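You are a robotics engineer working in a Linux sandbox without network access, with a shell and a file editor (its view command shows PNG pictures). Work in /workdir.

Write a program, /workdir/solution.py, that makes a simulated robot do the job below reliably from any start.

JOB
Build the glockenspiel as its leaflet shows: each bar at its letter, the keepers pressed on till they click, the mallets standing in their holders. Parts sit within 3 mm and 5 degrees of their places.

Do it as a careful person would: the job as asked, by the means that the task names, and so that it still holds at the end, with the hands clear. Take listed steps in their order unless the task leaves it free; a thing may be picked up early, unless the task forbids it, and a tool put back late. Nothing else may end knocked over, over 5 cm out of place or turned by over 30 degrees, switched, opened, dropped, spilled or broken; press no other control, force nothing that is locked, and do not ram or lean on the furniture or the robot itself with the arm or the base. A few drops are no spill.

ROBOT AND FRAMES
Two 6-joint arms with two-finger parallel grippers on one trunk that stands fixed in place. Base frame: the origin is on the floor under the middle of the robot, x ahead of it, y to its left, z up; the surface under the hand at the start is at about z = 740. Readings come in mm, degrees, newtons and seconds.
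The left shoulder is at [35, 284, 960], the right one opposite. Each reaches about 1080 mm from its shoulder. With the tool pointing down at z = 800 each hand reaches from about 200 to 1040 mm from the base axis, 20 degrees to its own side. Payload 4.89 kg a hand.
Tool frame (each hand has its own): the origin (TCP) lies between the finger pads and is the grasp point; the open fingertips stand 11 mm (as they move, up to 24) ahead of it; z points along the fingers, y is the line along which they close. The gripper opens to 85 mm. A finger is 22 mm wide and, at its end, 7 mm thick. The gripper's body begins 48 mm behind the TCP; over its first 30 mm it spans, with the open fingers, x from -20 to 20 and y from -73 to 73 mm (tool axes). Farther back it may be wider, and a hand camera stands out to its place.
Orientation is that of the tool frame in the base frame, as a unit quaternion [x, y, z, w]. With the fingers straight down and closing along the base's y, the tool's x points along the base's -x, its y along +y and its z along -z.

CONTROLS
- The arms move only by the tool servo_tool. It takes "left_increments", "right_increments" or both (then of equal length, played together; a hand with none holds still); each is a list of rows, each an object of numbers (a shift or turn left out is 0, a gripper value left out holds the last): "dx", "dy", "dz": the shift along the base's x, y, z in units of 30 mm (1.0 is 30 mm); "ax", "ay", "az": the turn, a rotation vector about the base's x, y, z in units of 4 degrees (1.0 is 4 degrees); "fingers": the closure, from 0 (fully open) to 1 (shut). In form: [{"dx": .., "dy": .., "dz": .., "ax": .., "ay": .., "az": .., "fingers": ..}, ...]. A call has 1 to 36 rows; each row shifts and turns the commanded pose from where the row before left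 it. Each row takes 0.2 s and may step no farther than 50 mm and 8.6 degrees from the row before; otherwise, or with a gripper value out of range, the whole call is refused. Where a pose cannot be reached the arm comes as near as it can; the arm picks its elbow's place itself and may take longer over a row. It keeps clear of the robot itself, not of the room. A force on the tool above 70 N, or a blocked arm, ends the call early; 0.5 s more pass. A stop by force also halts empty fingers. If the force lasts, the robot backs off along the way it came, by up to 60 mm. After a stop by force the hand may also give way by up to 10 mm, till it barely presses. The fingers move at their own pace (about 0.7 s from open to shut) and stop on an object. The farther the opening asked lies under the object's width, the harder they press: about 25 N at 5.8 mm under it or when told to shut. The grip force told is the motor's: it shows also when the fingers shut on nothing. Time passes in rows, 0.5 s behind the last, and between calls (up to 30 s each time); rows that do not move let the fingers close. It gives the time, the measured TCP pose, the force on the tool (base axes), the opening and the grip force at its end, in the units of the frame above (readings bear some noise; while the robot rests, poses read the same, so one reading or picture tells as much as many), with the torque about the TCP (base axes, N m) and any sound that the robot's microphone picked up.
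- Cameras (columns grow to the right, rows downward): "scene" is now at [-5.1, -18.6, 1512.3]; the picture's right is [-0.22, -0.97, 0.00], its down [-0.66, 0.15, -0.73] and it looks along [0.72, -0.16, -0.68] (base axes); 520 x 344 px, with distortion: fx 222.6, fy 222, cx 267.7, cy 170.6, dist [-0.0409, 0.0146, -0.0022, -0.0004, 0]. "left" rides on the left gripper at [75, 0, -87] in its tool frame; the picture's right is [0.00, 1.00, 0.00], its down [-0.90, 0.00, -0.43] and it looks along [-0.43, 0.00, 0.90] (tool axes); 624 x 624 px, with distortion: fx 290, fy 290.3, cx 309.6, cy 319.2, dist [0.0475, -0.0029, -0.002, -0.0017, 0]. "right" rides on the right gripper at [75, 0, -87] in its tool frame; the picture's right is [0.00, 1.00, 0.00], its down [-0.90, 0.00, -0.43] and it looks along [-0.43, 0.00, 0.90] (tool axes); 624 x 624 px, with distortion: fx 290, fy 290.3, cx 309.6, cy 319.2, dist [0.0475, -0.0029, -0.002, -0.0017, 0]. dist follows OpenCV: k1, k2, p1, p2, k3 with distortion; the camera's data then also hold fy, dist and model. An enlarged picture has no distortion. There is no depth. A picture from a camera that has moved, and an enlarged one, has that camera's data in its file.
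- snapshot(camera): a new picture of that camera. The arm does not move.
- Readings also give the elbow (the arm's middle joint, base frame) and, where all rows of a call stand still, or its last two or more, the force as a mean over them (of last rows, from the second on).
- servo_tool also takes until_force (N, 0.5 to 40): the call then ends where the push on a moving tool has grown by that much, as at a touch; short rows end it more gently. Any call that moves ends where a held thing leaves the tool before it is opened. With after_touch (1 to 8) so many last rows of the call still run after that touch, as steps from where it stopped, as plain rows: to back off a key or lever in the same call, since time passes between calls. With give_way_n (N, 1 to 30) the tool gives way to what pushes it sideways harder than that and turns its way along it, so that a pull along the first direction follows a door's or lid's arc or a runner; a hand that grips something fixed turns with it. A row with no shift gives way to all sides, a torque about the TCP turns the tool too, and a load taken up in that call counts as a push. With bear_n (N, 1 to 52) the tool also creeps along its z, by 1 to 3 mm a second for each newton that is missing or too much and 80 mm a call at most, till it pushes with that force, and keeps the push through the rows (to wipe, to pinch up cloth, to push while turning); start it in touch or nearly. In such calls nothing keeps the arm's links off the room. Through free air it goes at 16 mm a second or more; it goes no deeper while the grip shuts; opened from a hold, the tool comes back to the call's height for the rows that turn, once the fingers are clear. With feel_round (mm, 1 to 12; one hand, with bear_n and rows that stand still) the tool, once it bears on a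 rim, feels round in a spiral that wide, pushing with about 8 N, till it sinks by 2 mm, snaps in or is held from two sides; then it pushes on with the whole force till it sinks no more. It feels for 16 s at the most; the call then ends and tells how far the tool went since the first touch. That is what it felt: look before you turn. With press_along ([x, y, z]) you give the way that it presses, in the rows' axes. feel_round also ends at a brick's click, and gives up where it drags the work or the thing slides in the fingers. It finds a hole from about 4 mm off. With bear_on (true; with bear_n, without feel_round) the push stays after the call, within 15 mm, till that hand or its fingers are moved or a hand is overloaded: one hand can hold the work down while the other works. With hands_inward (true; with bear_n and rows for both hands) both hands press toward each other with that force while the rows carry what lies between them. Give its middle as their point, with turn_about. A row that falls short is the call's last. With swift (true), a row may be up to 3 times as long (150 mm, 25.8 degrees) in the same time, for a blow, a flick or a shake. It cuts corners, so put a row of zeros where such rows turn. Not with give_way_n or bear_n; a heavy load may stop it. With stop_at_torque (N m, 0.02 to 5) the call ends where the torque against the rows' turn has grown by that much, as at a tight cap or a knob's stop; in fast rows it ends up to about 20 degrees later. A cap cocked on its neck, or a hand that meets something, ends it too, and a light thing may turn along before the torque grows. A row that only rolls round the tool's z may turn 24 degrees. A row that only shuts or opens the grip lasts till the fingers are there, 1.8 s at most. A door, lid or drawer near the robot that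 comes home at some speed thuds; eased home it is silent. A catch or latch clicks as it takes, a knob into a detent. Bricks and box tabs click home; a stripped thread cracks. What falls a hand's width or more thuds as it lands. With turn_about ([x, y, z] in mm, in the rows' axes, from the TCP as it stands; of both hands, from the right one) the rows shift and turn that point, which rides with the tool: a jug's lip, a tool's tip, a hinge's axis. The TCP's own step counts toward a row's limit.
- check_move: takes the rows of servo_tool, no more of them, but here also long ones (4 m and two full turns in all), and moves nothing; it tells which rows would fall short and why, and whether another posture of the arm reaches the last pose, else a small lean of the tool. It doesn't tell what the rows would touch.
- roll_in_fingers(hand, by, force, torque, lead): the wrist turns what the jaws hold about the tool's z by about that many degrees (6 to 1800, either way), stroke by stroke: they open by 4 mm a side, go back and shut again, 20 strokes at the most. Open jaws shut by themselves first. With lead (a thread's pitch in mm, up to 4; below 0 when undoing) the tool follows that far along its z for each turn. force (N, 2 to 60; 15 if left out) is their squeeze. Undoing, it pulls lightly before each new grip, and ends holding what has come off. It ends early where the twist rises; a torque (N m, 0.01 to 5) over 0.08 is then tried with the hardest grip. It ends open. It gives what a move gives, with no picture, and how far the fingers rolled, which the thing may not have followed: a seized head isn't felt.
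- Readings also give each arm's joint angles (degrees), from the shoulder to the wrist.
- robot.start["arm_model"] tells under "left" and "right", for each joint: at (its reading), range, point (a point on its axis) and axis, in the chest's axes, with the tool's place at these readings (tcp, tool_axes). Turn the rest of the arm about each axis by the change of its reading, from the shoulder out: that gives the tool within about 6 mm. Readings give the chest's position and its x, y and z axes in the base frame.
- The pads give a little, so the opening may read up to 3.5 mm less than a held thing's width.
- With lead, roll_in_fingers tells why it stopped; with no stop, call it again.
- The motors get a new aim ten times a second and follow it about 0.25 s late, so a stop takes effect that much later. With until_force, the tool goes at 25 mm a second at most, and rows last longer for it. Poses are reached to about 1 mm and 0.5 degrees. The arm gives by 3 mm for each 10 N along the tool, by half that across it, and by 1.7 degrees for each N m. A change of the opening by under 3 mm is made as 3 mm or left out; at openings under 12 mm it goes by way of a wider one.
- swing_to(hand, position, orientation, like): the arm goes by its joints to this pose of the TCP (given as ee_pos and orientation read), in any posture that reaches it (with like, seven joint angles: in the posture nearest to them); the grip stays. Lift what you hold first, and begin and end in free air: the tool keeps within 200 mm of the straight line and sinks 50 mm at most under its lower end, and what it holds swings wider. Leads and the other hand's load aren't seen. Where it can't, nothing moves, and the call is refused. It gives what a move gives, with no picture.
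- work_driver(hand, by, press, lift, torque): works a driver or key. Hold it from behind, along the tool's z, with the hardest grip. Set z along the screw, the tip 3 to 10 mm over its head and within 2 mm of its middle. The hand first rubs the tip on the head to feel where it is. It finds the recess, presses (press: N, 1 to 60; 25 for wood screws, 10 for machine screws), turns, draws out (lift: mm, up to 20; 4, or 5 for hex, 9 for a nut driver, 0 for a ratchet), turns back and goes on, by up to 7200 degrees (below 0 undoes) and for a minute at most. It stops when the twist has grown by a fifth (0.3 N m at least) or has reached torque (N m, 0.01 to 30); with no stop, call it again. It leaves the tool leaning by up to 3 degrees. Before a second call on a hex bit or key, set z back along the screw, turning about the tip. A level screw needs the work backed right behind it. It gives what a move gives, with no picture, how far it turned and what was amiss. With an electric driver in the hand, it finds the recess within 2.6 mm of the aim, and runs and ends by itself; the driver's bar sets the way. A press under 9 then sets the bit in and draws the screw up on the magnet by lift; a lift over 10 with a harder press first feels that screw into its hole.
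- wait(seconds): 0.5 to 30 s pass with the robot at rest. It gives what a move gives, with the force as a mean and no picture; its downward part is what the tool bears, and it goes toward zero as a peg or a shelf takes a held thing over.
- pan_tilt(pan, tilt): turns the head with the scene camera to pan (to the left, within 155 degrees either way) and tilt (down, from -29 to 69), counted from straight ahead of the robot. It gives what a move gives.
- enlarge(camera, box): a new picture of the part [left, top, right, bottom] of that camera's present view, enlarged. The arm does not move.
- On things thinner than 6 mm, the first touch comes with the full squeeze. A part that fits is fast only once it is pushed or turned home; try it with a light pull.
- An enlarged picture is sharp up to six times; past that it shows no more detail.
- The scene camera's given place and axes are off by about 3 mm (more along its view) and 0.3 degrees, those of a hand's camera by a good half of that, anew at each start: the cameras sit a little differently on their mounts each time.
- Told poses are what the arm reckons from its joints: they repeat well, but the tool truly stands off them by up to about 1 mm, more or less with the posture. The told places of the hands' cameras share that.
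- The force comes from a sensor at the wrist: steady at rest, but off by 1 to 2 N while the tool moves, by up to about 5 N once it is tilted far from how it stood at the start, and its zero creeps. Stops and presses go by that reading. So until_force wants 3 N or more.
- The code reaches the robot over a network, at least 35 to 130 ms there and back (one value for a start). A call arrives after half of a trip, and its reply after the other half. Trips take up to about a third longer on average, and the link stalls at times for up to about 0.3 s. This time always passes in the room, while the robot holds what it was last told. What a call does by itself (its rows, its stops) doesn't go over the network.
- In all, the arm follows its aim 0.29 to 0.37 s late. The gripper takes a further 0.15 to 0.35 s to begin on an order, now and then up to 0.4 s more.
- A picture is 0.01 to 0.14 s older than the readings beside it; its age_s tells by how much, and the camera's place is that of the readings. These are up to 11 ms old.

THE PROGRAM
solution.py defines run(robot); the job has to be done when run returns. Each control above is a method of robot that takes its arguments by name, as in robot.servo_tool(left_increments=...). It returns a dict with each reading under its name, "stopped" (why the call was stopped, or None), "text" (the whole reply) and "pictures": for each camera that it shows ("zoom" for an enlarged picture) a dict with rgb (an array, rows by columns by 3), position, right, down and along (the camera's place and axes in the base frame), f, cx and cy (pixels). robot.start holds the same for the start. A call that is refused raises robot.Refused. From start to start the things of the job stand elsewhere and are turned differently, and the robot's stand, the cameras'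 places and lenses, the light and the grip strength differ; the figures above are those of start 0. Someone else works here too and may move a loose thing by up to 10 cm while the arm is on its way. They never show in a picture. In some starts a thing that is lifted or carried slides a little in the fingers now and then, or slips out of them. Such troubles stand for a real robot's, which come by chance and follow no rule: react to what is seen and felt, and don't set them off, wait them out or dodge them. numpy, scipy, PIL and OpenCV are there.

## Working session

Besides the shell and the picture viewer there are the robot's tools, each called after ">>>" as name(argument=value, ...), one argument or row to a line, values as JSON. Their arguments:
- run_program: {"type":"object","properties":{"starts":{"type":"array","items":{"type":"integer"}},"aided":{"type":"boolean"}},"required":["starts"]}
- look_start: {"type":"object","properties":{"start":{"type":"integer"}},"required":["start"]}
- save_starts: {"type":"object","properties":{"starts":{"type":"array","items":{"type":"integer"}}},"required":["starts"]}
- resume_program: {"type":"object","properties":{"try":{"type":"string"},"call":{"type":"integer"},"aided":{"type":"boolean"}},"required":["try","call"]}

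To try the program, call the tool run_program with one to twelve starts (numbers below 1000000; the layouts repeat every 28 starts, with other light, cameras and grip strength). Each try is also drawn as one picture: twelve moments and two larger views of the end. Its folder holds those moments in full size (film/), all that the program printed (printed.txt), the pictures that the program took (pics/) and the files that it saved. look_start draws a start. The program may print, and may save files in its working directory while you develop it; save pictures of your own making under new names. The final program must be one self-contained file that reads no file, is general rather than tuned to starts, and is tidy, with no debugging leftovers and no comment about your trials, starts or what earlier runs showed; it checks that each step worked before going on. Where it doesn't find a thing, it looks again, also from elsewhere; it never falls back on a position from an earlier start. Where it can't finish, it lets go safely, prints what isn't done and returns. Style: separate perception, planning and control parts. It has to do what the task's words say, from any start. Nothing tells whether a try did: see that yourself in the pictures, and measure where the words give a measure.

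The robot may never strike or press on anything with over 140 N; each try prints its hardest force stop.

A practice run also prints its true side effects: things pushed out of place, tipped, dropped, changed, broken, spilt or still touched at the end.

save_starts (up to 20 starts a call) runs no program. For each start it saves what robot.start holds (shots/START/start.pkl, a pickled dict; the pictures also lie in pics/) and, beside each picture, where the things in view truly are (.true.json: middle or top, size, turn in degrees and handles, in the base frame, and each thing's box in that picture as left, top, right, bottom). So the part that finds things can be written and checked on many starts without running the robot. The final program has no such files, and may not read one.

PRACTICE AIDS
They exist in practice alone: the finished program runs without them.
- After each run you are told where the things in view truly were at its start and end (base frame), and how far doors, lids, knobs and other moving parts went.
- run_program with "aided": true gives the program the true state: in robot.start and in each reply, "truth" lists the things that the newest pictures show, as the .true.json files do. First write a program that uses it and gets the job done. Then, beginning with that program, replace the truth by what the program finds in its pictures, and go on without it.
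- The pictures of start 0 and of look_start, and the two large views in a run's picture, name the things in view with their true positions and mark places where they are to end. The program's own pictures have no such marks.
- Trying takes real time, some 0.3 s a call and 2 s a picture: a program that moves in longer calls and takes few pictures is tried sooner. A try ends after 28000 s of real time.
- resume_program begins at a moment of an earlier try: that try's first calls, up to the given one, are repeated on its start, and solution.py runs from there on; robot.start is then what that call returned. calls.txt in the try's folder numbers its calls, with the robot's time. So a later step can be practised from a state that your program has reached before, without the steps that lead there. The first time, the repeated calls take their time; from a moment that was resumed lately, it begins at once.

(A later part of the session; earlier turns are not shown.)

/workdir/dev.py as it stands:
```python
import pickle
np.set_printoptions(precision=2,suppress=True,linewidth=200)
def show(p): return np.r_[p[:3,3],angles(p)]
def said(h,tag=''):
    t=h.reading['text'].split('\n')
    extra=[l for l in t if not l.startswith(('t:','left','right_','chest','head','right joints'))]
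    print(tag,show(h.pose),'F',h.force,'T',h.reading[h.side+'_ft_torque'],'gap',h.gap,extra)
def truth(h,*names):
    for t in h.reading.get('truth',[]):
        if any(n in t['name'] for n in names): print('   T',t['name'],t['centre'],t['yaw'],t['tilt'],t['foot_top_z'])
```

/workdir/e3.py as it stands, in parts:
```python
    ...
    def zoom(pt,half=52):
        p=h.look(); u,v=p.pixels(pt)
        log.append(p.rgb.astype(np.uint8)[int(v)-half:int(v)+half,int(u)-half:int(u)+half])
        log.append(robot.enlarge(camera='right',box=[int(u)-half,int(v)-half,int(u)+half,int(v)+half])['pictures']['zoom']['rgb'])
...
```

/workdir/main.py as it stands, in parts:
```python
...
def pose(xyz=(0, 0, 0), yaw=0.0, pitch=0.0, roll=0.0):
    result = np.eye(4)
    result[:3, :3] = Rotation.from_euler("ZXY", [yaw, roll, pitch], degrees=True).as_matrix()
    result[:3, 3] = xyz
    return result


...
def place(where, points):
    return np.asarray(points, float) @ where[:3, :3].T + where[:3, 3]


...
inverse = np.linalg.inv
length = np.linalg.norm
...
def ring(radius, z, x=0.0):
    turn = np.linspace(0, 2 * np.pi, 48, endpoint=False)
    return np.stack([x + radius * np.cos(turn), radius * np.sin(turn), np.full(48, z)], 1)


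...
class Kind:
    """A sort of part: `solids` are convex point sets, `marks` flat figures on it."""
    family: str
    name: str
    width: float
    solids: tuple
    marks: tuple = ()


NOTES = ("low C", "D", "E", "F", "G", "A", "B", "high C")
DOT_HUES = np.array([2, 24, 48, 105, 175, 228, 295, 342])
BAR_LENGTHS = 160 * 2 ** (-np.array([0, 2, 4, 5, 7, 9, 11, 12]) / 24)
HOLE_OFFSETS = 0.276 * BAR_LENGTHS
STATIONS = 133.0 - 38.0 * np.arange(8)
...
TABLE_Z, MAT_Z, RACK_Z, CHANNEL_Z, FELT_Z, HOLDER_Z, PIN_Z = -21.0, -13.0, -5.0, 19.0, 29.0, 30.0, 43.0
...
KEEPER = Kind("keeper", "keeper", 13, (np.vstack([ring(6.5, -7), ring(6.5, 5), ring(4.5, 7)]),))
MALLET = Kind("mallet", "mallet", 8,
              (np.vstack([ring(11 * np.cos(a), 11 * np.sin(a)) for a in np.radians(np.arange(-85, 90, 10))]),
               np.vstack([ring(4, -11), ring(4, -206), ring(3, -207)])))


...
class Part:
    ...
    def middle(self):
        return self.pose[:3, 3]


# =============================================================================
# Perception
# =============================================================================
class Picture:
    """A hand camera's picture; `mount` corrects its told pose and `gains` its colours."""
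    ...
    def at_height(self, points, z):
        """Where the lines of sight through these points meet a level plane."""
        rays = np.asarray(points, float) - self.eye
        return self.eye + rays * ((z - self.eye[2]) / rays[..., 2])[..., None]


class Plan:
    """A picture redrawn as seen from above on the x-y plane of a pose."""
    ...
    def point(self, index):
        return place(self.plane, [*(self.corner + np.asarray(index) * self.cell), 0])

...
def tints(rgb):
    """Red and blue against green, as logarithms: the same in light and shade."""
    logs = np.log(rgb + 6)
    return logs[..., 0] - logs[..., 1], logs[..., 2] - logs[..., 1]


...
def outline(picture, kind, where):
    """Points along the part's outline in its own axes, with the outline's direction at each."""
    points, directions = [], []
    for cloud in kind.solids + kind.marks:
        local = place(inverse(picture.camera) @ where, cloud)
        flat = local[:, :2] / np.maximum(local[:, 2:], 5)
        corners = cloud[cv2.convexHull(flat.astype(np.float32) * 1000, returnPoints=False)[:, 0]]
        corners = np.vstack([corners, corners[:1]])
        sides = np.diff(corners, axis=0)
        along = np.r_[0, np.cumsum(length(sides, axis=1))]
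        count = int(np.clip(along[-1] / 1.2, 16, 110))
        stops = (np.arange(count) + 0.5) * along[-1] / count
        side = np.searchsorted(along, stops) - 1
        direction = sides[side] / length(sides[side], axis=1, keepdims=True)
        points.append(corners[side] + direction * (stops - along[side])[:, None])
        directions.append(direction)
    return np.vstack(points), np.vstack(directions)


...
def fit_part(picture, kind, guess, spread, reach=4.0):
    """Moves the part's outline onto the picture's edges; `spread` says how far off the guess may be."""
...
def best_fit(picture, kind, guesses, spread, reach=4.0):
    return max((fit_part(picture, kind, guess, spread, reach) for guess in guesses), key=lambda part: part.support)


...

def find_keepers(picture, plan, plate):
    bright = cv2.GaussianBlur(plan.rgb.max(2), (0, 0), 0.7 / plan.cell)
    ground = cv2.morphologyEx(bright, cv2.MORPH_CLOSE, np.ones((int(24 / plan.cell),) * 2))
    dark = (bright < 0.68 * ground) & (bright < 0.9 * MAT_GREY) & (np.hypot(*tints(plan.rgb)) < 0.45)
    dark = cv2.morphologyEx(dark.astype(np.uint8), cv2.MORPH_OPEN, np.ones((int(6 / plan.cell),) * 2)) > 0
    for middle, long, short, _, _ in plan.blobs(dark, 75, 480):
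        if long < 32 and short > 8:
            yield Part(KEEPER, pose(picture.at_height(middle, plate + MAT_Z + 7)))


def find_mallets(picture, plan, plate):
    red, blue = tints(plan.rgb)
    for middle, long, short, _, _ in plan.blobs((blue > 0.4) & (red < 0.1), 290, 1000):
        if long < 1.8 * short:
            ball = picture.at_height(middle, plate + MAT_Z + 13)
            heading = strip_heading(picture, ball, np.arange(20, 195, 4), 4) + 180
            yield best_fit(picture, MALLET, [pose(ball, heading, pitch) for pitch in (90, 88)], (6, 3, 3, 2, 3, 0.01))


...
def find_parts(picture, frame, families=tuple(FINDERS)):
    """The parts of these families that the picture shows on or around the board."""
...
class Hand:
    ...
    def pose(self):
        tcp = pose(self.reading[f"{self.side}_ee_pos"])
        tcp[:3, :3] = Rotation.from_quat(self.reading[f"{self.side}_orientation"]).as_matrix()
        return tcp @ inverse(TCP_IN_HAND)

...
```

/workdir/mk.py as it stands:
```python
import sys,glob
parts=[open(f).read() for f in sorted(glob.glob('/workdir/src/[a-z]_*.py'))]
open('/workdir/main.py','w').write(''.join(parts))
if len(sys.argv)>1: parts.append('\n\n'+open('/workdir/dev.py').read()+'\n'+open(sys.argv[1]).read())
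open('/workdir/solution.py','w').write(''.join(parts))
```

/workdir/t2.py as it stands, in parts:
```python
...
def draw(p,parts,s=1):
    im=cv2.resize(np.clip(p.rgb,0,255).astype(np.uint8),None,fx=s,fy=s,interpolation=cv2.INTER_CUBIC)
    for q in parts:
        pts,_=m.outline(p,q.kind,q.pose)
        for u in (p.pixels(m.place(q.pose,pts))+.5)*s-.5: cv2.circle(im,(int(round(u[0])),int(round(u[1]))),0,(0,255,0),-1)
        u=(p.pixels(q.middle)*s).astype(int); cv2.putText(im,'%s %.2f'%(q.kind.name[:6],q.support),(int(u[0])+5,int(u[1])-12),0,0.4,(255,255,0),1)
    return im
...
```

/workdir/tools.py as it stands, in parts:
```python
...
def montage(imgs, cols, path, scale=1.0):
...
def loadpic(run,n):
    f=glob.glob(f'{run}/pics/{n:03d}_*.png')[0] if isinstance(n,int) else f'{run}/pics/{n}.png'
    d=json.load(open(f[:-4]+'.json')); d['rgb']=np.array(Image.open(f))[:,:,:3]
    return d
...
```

View /workdir/v/a.png

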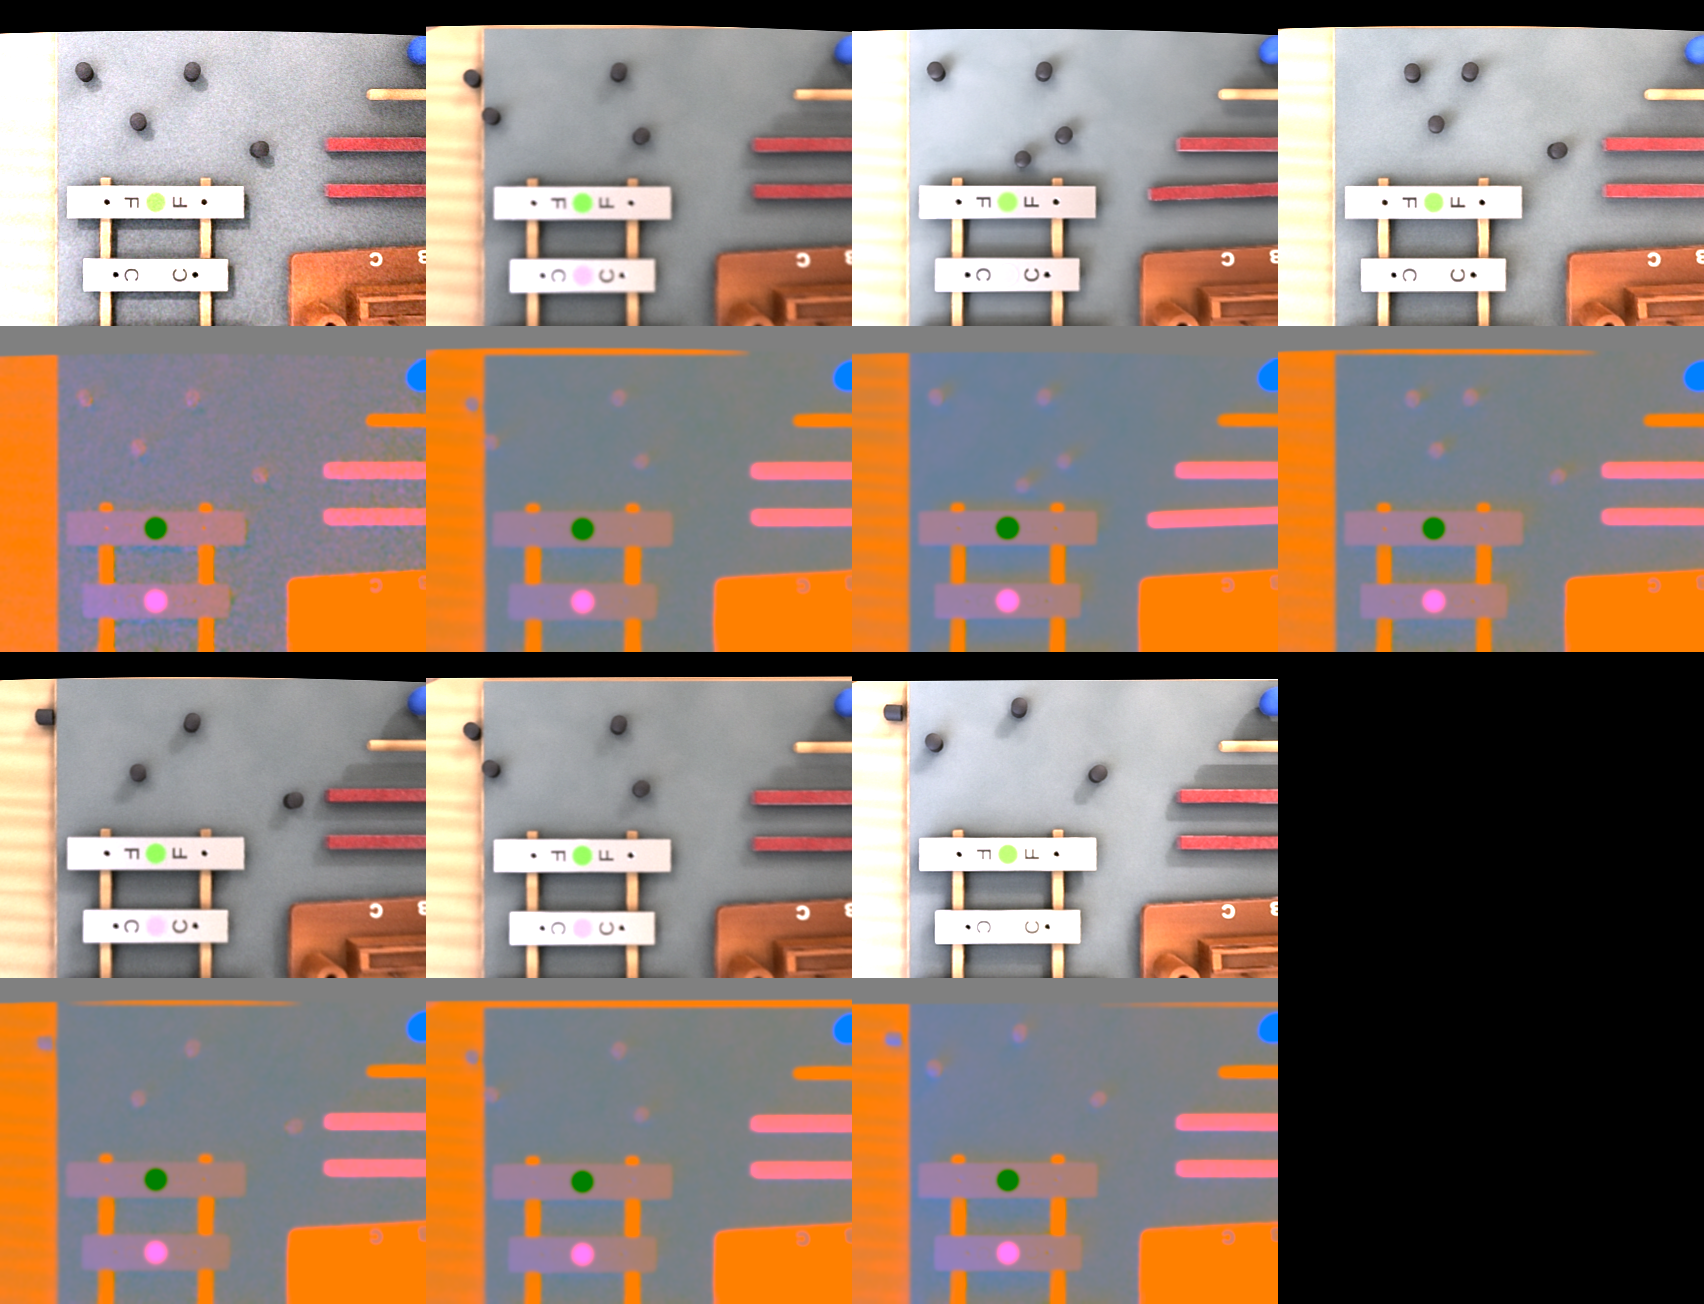

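```bash
cd /workdir && python3 - <<'E'
s=open('src/b_kit.py').read()
s=s.replace('''    turn = np.linspace(0, 2 * np.pi, 48, endpoint=False)
    return np.stack([x + radius * np.cos(turn), radius * np.sin(turn), np.full(48, z)], 1)
''','''    turn = np.linspace(0, 2 * np.pi, max(4 * round(1.3 * radius), 12), endpoint=False)
    return np.stack([x + radius * np.cos(turn), radius * np.sin(turn), np.full(len(turn), z)], 1)
''')
s=s.replace('''MALLET = Kind("mallet", "mallet", 8,
              (np.vstack([ring(11 * np.cos(a), 11 * np.sin(a)) for a in np.radians(np.arange(-85, 90, 10))]),
               np.vstack([ring(4, -11), ring(4, -206), ring(3, -207)])))
''','''MALLET_HEAD, MALLET_END = 75.0, -132.0
MALLET = Kind("mallet", "mallet", 8,
              (np.vstack([ring(11 * np.cos(a), MALLET_HEAD + 11 * np.sin(a)) for a in np.radians(range(-85, 90, 10))]),
               np.vstack([ring(4, MALLET_HEAD - 11), ring(4, MALLET_END + 1), ring(3, MALLET_END)])))
''')
s=s.replace('''    marks: tuple = ()

''','''    marks: tuple = ()

    @property
    def corners(self):
        return np.vstack(self.solids)

''',1)
s=s.replace('''        return self.pose[:3, 3]
''','''        return self.pose[:3, 3]

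    @property
    def corners(self):
        return place(self.pose, self.kind.corners)
''')
open('src/b_kit.py','w').write(s)
s=open('src/d_find.py').read()
a=s.index('        corners = np.vstack([corners, corners[:1]])'); b=s.index('    return np.vstack(points), np.vstack(directions)')
s=s[:a]+'''        sides = np.roll(corners, -1, axis=0) - corners
        counts = np.clip(np.round(length(sides, axis=1) / 1.3), 1, 30).astype(int)
        shares = np.concatenate([(np.arange(count) + 0.5) / count for count in counts])
        sides = sides.repeat(counts, axis=0)
        points.append(corners.repeat(counts, axis=0) + sides * shares[:, None])
        directions.append(sides / length(sides, axis=1, keepdims=True))
'''+s[b:]
a=s.index('def find_keepers'); b=s.index('def find_mallets')
s=s[:a]+'''def find_keepers(picture, plan, plate):
    shade = np.log(cv2.GaussianBlur(plan.rgb.max(2), (0, 0), 1.2 / plan.cell) + 6)

    def around(radius):
        steps = np.round(ring(radius, 0)[::round(radius / 3), :2] / plan.cell).astype(int)
        return np.sort([np.roll(shade, step, (0, 1)) for step in steps], axis=0)

    darkness = around(12.5)[3] - around(4.0)[-3]
    peaks = (darkness == ndimage.maximum_filter(darkness, round(14 / plan.cell))) & (darkness > 0.1)
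    for index in np.argwhere(peaks & plan.seen & (np.hypot(*tints(cv2.blur(plan.rgb, (5, 5)))) < 0.45)):
        guess = pose(picture.at_height(plan.point(index), plate + MAT_Z + 7))
        part = fit_part(picture, KEEPER, guess, (3, 3, 3, 3, 3, 0.01), 3.0)
        part.dark = darkness[tuple(index)]
        yield part


'''+s[b:]
s=s.replace('''            yield best_fit(picture, MALLET, [pose(ball, heading, pitch) for pitch in (90, 88)], (6, 3, 3, 2, 3, 0.01))''',
'''            guesses = [pose(ball, heading, pitch) @ pose((0, 0, -MALLET_HEAD)) for pitch in (90, 88)]
            yield best_fit(picture, MALLET, guesses, (6, 3, 3, 2, 3, 0.01))''')
open('src/d_find.py','w').write(s)
E
cat > t4.py <<'E'
from tools import *
import main as m, time
from t2 import draw
S=pickle.load(open('sets.pkl','rb')); ims=[]
for run,fr,P in S:
    print(run)
    for p in P:
        t=time.time(); parts=m.find_parts(p,fr,('keeper',)); 
        print('  %.1fs'%(time.time()-t),' '.join('(%d,%d d%.2f s%.2f)'%(*m.place(m.inverse(fr),q.middle)[:2],q.dark,q.support) for q in sorted(parts,key=lambda q:-q.dark)))
        ims.append(draw(p,parts)[:400])
montage(ims[:12],4,'v/a.png',0.8)
E
python3 mk.py; python3 t4.py
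```

```text
011_start8
  1.1s (-182,-319 d0.57 s0.99) (-222,-276 d0.57 s0.98) (-160,-222 d0.55 s0.93) (-99,-335 d0.44 s0.41) (-99,-254 d0.38 s0.45) (87,-340 d0.36 s0.47) (-99,-276 d0.32 s0.39) (-99,-357 d0.31 s0.40) (-22,-255 d0.28 s0.44) (34,-335 d0.27 s0.47) (34,-356 d0.26 s0.48) (-40,-335 d0.26 s0.39) (34,-255 d0.25 s0.47) (1,-325 d0.24 s0.36) (78,-339 d0.23 s0.47) (-22,-335 d0.22 s0.49) (2,-286 d0.21 s0.59) (-22,-356 d0.20 s0.41) (-101,-236 d0.20 s0.40) (34,-276 d0.20 s0.42) (-22,-276 d0.20 s0.42) (84,-288 d0.19 s0.42) (-99,-304 d0.17 s0.41) (-40,-255 d0.16 s0.38) (18,-255 d0.16 s0.43) (18,-335 d0.14 s0.55) (-80,-335 d0.14 s0.39) (-112,-286 d0.13 s0.47) (-116,-99 d0.13 s0.36) (-152,-76 d0.12 s0.42) (70,-150 d0.12 s0.41) (-116,-113 d0.12 s0.38) (-80,-356 d0.12 s0.39) (-116,-121 d0.12 s0.37) (110,-287 d0.11 s0.38)
  1.3s (-182,-317 d1.04 s0.62) (-222,-276 d1.00 s0.94) (-118,-235 d0.54 s0.47) (-6,-225 d0.51 s0.42) (52,-242 d0.45 s0.35) (-228,-59 d0.44 s0.46) (-98,-332 d0.43 s0.36) (-195,130 d0.40 s0.94) (-251,-83 d0.38 s0.39) (34,-338 d0.38 s0.37) (-251,-58 d0.37 s0.37) (45,-72 d0.33 s0.47) (-193,-59 d0.33 s0.45) (-193,-80 d0.30 s0.40) (35,215 d0.26 s0.38) (34,294 d0.21 s0.38) (72,215 d0.19 s0.36) (45,-20 d0.18 s0.64) (-58,182 d0.16 s0.40) (-3,-329 d0.13 s0.47) (55,195 d0.12 s0.39) (-215,-58 d0.12 s0.44) (35,246 d0.12 s0.35) (-153,61 d0.11 s0.43) (-153,54 d0.11 s0.38)
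  0.9s (108,-337 d1.30 s0.41) (116,-454 d0.94 s0.36) (110,-210 d0.90 s0.51) (-222,-362 d0.79 s0.40) (-85,-244 d0.65 s0.62) (-222,-277 d0.61 s0.99) (-182,-319 d0.59 s0.96) (-23,-265 d0.59 s0.45) (-160,-223 d0.49 s0.97) (-28,-316 d0.48 s0.45) (75,-152 d0.30 s0.45) (6,-273 d0.27 s0.45) (122,-60 d0.27 s0.36) (-72,-282 d0.23 s0.52) (-83,-280 d0.22 s0.50) (39,-350 d0.18 s0.52) (-2,-342 d0.14 s0.37) (61,-150 d0.13 s0.40) (38,-279 d0.12 s0.41) (60,-383 d0.11 s0.53) (-42,-268 d0.11 s0.38) (66,-283 d0.11 s0.54) (-12,-198 d0.11 s0.46)
013_start5
  0.7s (-218,-393 d0.62 s0.86) (-187,-377 d0.57 s0.91) (-222,-276 d0.50 s0.97) (-171,-257 d0.47 s0.97) (-98,-253 d0.32 s0.37) (96,-333 d0.30 s0.43) (97,-279 d0.27 s0.40) (34,-355 d0.22 s0.37) (-98,-356 d0.20 s0.38) (34,-254 d0.18 s0.35) (-23,-275 d0.18 s0.36) (-23,-356 d0.17 s0.37) (34,-334 d0.16 s0.37) (2,-285 d0.15 s0.67) (33,-275 d0.15 s0.39) (20,-334 d0.15 s0.37) (20,-254 d0.13 s0.35) (-23,-334 d0.13 s0.35) (-80,-254 d0.12 s0.42) (-79,-355 d0.12 s0.36)
  0.9s (-172,-259 d0.84 s0.90) (-189,218 d0.61 s0.85) (-99,-252 d0.47 s0.38) (96,-45 d0.30 s0.42) (95,8 d0.27 s0.41) (-99,237 d0.21 s0.39) (-99,215 d0.21 s0.39)
  0.8s (-219,-395 d0.70 s0.63) (-186,-380 d0.64 s0.95) (140,-196 d0.63 s0.40) (-69,-237 d0.59 s0.49) (-222,-276 d0.47 s0.91) (-170,-258 d0.45 s0.94) (-71,-276 d0.41 s0.47)
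013_start18
  0.8s (-223,-362 d0.58 s0.98) (-223,-276 d0.50 s0.99) (-172,-260 d0.46 s0.98) (-153,-293 d0.33 s0.86) (-80,-335 d0.33 s0.37) (-80,-276 d0.29 s0.38) (-22,-356 d0.29 s0.38) (-23,-276 d0.26 s0.44) (34,-356 d0.25 s0.41) (-137,-357 d0.25 s0.36) (33,-335 d0.25 s0.41) (-99,-254 d0.25 s0.36) (-138,-335 d0.24 s0.39) (34,-276 d0.23 s0.41) (-80,-255 d0.23 s0.37) (1,-286 d0.21 s0.65) (-23,-255 d0.21 s0.38) (34,-255 d0.21 s0.42) (-99,-335 d0.20 s0.37) (-39,-255 d0.18 s0.37) (85,-331 d0.16 s0.41) (-137,-255 d0.15 s0.36) (85,-278 d0.15 s0.39) (1,-325 d0.15 s0.41) (-99,-357 d0.15 s0.37) (-39,-335 d0.14 s0.37) (-39,-276 d0.12 s0.39)
  1.1s (-172,-260 d0.88 s0.83) (-153,-293 d0.76 s0.71) (-99,-254 d0.47 s0.38) (-183,195 d0.43 s0.94) (-99,215 d0.20 s0.39) (35,237 d0.18 s0.36) (85,7 d0.15 s0.41) (84,-45 d0.14 s0.43) (-99,237 d0.13 s0.35)
  0.8s (-72,-238 d0.75 s0.43) (119,-196 d0.71 s0.39) (-223,-363 d0.64 s0.90) (120,-316 d0.57 s0.38) (-222,-276 d0.53 s0.80) (-171,-260 d0.50 s0.91) (-152,-293 d0.42 s0.92) (-73,-277 d0.37 s0.50)
013_start0
  0.7s (-222,-322 d0.52 s0.98) (-180,-303 d0.47 s0.99) (-159,-207 d0.46 s0.97) (-222,-276 d0.44 s0.99) (-22,-275 d0.28 s0.43) (-22,-255 d0.28 s0.37) (-22,-356 d0.27 s0.40) (35,-335 d0.27 s0.40) (34,-276 d0.26 s0.44) (87,-277 d0.22 s0.46) (35,-356 d0.22 s0.36) (2,-286 d0.21 s0.68) (-99,-254 d0.21 s0.36) (34,-255 d0.21 s0.44) (-22,-335 d0.19 s0.39) (-39,-335 d0.19 s0.36) (87,-329 d0.18 s0.43) (-5,-325 d0.18 s0.49) (-80,-335 d0.18 s0.37) (-39,-255 d0.16 s0.39) (-80,-276 d0.16 s0.36) (19,-255 d0.14 s0.37) (-99,-357 d0.13 s0.39) (72,-101 d0.12 s0.37) (-80,-255 d0.12 s0.36) (132,-306 d0.10 s0.40)
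  1.0s (-159,-206 d0.69 s0.92) (-160,260 d0.50 s0.72) (-98,-253 d0.49 s0.37) (-183,196 d0.41 s0.98) (87,7 d0.24 s0.40) (-99,215 d0.20 s0.43) (82,-43 d0.15 s0.37) (-99,241 d0.13 s0.37)
  0.7s (-73,-238 d0.68 s0.63) (-180,-303 d0.53 s0.94) (-222,-276 d0.49 s0.94) (-159,-206 d0.47 s0.91) (-75,-277 d0.40 s0.40) (9,-256 d0.39 s0.49) (-56,-278 d0.14 s0.36) (134,-238 d0.13 s0.47)
013_start11
  0.8s (-226,-393 d0.68 s0.42) (-223,-276 d0.51 s0.98) (-183,-319 d0.50 s0.97) (-161,-195 d0.47 s0.98) (-99,-254 d0.32 s0.42) (-100,-336 d0.28 s0.36) (18,-255 d0.23 s0.36) (78,-278 d0.22 s0.40) (-99,-357 d0.22 s0.38) (33,-356 d0.22 s0.40) (-23,-255 d0.21 s0.37) (33,-276 d0.21 s0.42) (-23,-275 d0.21 s0.41) (1,-286 d0.20 s0.66) (0,-325 d0.20 s0.43) (-99,-276 d0.17 s0.35) (78,-329 d0.16 s0.45) (33,-254 d0.16 s0.40) (18,-356 d0.16 s0.35) (18,-335 d0.15 s0.36) (-23,-335 d0.13 s0.36) (-81,-276 d0.12 s0.35) (-40,-255 d0.11 s0.38) (-39,-276 d0.11 s0.39) (32,-335 d0.11 s0.41) (-80,-255 d0.10 s0.36)
  1.0s (-161,-196 d0.56 s0.95) (-204,194 d0.49 s0.95) (-99,-253 d0.43 s0.37) (85,7 d0.28 s0.46) (-99,215 d0.22 s0.39) (-99,237 d0.21 s0.37) (85,-44 d0.20 s0.39) (-218,-58 d0.17 s0.38) (52,290 d0.12 s0.40)
  0.7s (109,-198 d0.70 s0.37) (-229,-392 d0.65 s0.55) (-75,-239 d0.64 s0.55) (-183,-319 d0.47 s0.98) (-223,-276 d0.46 s0.86) (-161,-195 d0.43 s0.94) (-76,-277 d0.42 s0.37) (7,-257 d0.32 s0.54) (-2,-199 d0.31 s0.35)
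015_start5
  0.8s (-217,-394 d0.66 s0.82) (-186,-378 d0.54 s0.92) (-222,-276 d0.48 s0.97) (-170,-258 d0.46 s0.97) (-97,-253 d0.31 s0.36) (96,-279 d0.29 s0.39) (96,-332 d0.28 s0.40) (34,-356 d0.21 s0.37) (35,-254 d0.16 s0.37) (2,-285 d0.16 s0.62) (-22,-275 d0.15 s0.35) (34,-275 d0.14 s0.35) (-22,-334 d0.14 s0.36) (20,-254 d0.13 s0.36) (71,-376 d0.12 s0.37) (-38,-254 d0.11 s0.36) (20,-276 d0.10 s0.36)
  0.8s (-172,-259 d0.77 s0.89) (-189,217 d0.62 s0.86) (-98,-253 d0.50 s0.35) (96,-48 d0.27 s0.38) (97,5 d0.26 s0.37) (-98,215 d0.22 s0.38)
  0.1s (-171,-259 d0.45 s0.96)
015_start26
  0.8s (-235,-296 d0.50 s0.97) (-182,-233 d0.46 s0.98) (-207,-364 d0.45 s0.88) (-99,-253 d0.39 s0.35) (34,-276 d0.21 s0.40) (19,-255 d0.21 s0.39) (2,-285 d0.21 s0.57) (34,-254 d0.20 s0.37) (-39,-334 d0.15 s0.37) (-99,-334 d0.15 s0.36) (-5,-324 d0.15 s0.39) (85,-276 d0.15 s0.37) (-23,-276 d0.14 s0.38) (78,-277 d0.13 s0.38) (-99,-357 d0.13 s0.36) (-137,-334 d0.12 s0.35) (79,-328 d0.12 s0.39) (34,-334 d0.11 s0.36)
  0.9s (-182,-233 d0.63 s0.95) (-203,135 d0.49 s0.97) (-98,-252 d0.38 s0.37) (-216,-57 d0.32 s0.39) (-98,215 d0.24 s0.40) (82,7 d0.13 s0.44) (-33,-155 d0.11 s0.37)
  0.1s (-183,-233 d0.42 s0.98)
```

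```bash
cd /workdir && python3 - <<'E'
s=open('src/d_find.py').read()
a=s.index('    peaks = (darkness =='); b=s.index('def find_mallets')
s=s[:a]+'''    peaks = (darkness == ndimage.maximum_filter(darkness, round(14 / plan.cell))) & (darkness > 0.22)
    for index in np.argwhere(peaks & plan.seen & (np.hypot(*tints(cv2.blur(plan.rgb, (5, 5)))) < 0.45)):
        middles = [picture.at_height(plan.point(index), plate + z + 7) for z in (MAT_Z, TABLE_Z, FELT_Z + 5)]
        keeper = best_fit(picture, KEEPER, [pose(middle) for middle in middles], (3, 3, 3, 2, 2, 0.01), 3.0)
        if keeper.support < 0.9:
            guesses = [pose(middles[0], heading, 90) for heading in range(-180, 180, 45)]
            lying = best_fit(picture, KEEPER, guesses, (5, 3, 3, 25, 2, 0.01), 3.0)
            keeper = lying if lying.support > keeper.support + 0.05 else keeper
        keeper.dark = darkness[tuple(index)]
        if keeper.support > 0.6:
            yield keeper


'''+s[b:]
open('src/d_find.py','w').write(s)
E
python3 mk.py; sed -i "s/(%d,%d d%.2f s%.2f)'%(\*m.place(m.inverse(fr),q.middle)\[:2\],q.dark,q.support)/(%d,%d,%d d%.2f s%.2f %s)'%(*m.place(m.inverse(fr),q.middle),q.dark,q.support,'' if q.pose[2,2]>.7 else 'L%d'%np.degrees(np.arctan2(q.pose[1,2],q.pose[0,2])))/" t4.py; python3 t4.py
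cat > t5.py <<'E'
from tools import *
import main as m, time
from t2 import draw
ims=[]
fr=m.pose((940,-196.1,760.2))
for run,ns in (('014_start11',(3,7,12,16)),('015_start5',None),('015_start26',None)):
    fs=sorted(glob.glob(f'runs/{run}/pics/*zoom.png'))
    if not ns: fs=fs[8:10]
    for f in fs:
        p=m.Picture(loadpic('runs/'+run,os.path.basename(f)[:-4]))
        c=p.at_height(m.place(p.camera,[*((312-p.middle)/p.focal),1]),750)
        plan=m.Plan(p,m.pose(c),40,40,0.5)
        parts=list(m.find_keepers(p,plan,760.5))
        print([(q.middle,q.pose[:3,2],round(q.support,2),round(q.dark,2)) for q in parts])
        p.rgb=p.rgb*1.5
        ims.append(draw(p,parts)[162:462,162:462])
montage(ims,4,'v/a.png',1.5)
E
python3 t5.py
```

```text
011_start8
  2.3s (-182,-319,-4 d0.57 s0.99 ) (-222,-276,-5 d0.57 s0.98 ) (-160,-222,-6 d0.55 s0.93 )
  3.9s (-182,-323,-10 d1.04 s0.64 ) (-223,-279,-10 d1.00 s0.97 ) (-160,-223,-10 d0.66 s0.62 L91) (-117,-232,-5 d0.54 s0.68 L178) (-60,-245,-6 d0.47 s0.71 L-177) (51,-242,-8 d0.45 s0.67 L-2) (-195,130,-5 d0.40 s0.94 )
  2.7s (-224,-365,-11 d0.79 s0.76 ) (-85,-244,-3 d0.65 s0.62 ) (-222,-277,-5 d0.61 s0.99 ) (-182,-320,-5 d0.59 s0.96 ) (-160,-223,-5 d0.49 s0.97 ) (-66,-283,-9 d0.23 s0.64 L-98) (-83,-280,-11 d0.22 s0.63 L170)
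013_start5
  1.2s (-219,-395,-15 d0.62 s0.88 ) (-187,-378,-5 d0.57 s0.88 ) (-222,-276,-6 d0.50 s0.96 ) (-172,-257,-12 d0.47 s0.97 )
  1.6s (-173,-263,-12 d0.84 s0.95 ) (-190,222,-12 d0.61 s0.91 )
  1.8s (-219,-398,-17 d0.70 s0.77 ) (-186,-382,-11 d0.64 s0.97 ) (-222,-276,-3 d0.47 s0.88 ) (-170,-258,-7 d0.45 s0.94 )
013_start18
  1.9s (-223,-362,-5 d0.58 s0.97 ) (-223,-276,-6 d0.50 s0.99 ) (-172,-260,-6 d0.46 s0.98 ) (-153,-293,-6 d0.33 s0.83 )
  2.8s (-172,-264,-10 d0.88 s0.92 ) (-153,-298,-11 d0.76 s0.76 ) (-183,199,-10 d0.43 s0.95 )
  1.6s (-223,-363,-6 d0.64 s0.90 ) (-222,-276,-3 d0.53 s0.80 ) (-171,-260,-6 d0.50 s0.91 ) (-152,-294,-6 d0.42 s0.91 )
013_start0
  1.2s (-222,-322,-6 d0.52 s0.98 ) (-180,-303,-5 d0.47 s0.99 ) (-159,-207,-5 d0.46 s0.96 ) (-222,-276,-5 d0.44 s0.99 )
  2.1s (-160,-209,-11 d0.69 s0.94 ) (-161,266,-10 d0.50 s0.75 ) (-183,196,-6 d0.41 s0.98 )
  1.5s (-73,-238,-2 d0.68 s0.60 ) (-221,-323,-7 d0.59 s0.91 ) (-180,-303,-6 d0.53 s0.94 ) (-222,-276,-5 d0.49 s0.94 ) (-159,-206,-6 d0.47 s0.90 ) (-75,-277,-4 d0.40 s0.70 L-92)
013_start11
  1.2s (-230,-396,-12 d0.68 s0.83 L-89) (-223,-276,-6 d0.51 s0.98 ) (-183,-319,-5 d0.50 s0.97 ) (-161,-195,-6 d0.47 s0.97 ) (76,-276,-7 d0.22 s0.63 L88)
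  2.0s (-161,-199,-11 d0.56 s0.97 ) (-205,197,-10 d0.49 s0.97 )
  1.5s (-230,-395,-15 d0.65 s0.69 L89) (-182,-319,-5 d0.47 s0.98 ) (-223,-276,-4 d0.46 s0.86 ) (-160,-195,-6 d0.43 s0.93 ) (-76,-278,-5 d0.42 s0.62 L-92)
015_start5
  1.1s (-219,-395,-16 d0.66 s0.88 ) (-186,-378,-5 d0.54 s0.91 ) (-222,-276,-6 d0.48 s0.97 ) (-171,-257,-12 d0.46 s0.97 )
  2.0s (-172,-264,-12 d0.77 s0.95 ) (-190,221,-11 d0.62 s0.90 )
  0.1s (-171,-259,-5 d0.45 s0.96 )
015_start26
  1.1s (-236,-296,-6 d0.50 s0.97 ) (-183,-233,-6 d0.46 s0.98 ) (-207,-364,-5 d0.45 s0.88 ) (-99,-254,0 d0.39 s0.61 L89)
  2.4s (-183,-237,-11 d0.63 s0.98 ) (-204,138,-10 d0.49 s0.96 )
  0.1s (-183,-233,-5 d0.42 s0.98 )
[(array([ 709.47, -592.25,  746.93]), array([-0.  , -1.  ,  0.02]), np.float64(0.87), np.float32(0.65))]
[(array([ 710.05, -592.69,  746.35]), array([-0.  , -1.  ,  0.02]), np.float64(0.9), np.float32(0.64))]
[(array([ 710.12, -589.49,  746.79]), array([ 0.01,  1.  , -0.  ]), np.float64(0.72), np.float32(0.65))]
[(array([ 778.35, -391.75,  755.74]), array([0., 0., 1.]), np.float64(0.98), np.float32(0.44))]
[(array([ 772.35, -403.47,  756.48]), array([ 0., -0.,  1.]), np.float64(0.96), np.float32(0.46))]
[(array([ 721.44, -421.35,  756.82]), array([ 0., -0.,  1.]), np.float64(0.97), np.float32(0.47))]
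[(array([ 755.92, -378.75,  756.05]), array([ 0.  , -0.01,  1.  ]), np.float64(0.98), np.float32(0.42))]
[(array([ 702.99, -441.69,  756.33]), array([ 0., -0.,  1.]), np.float64(0.96), np.float32(0.41))]
```

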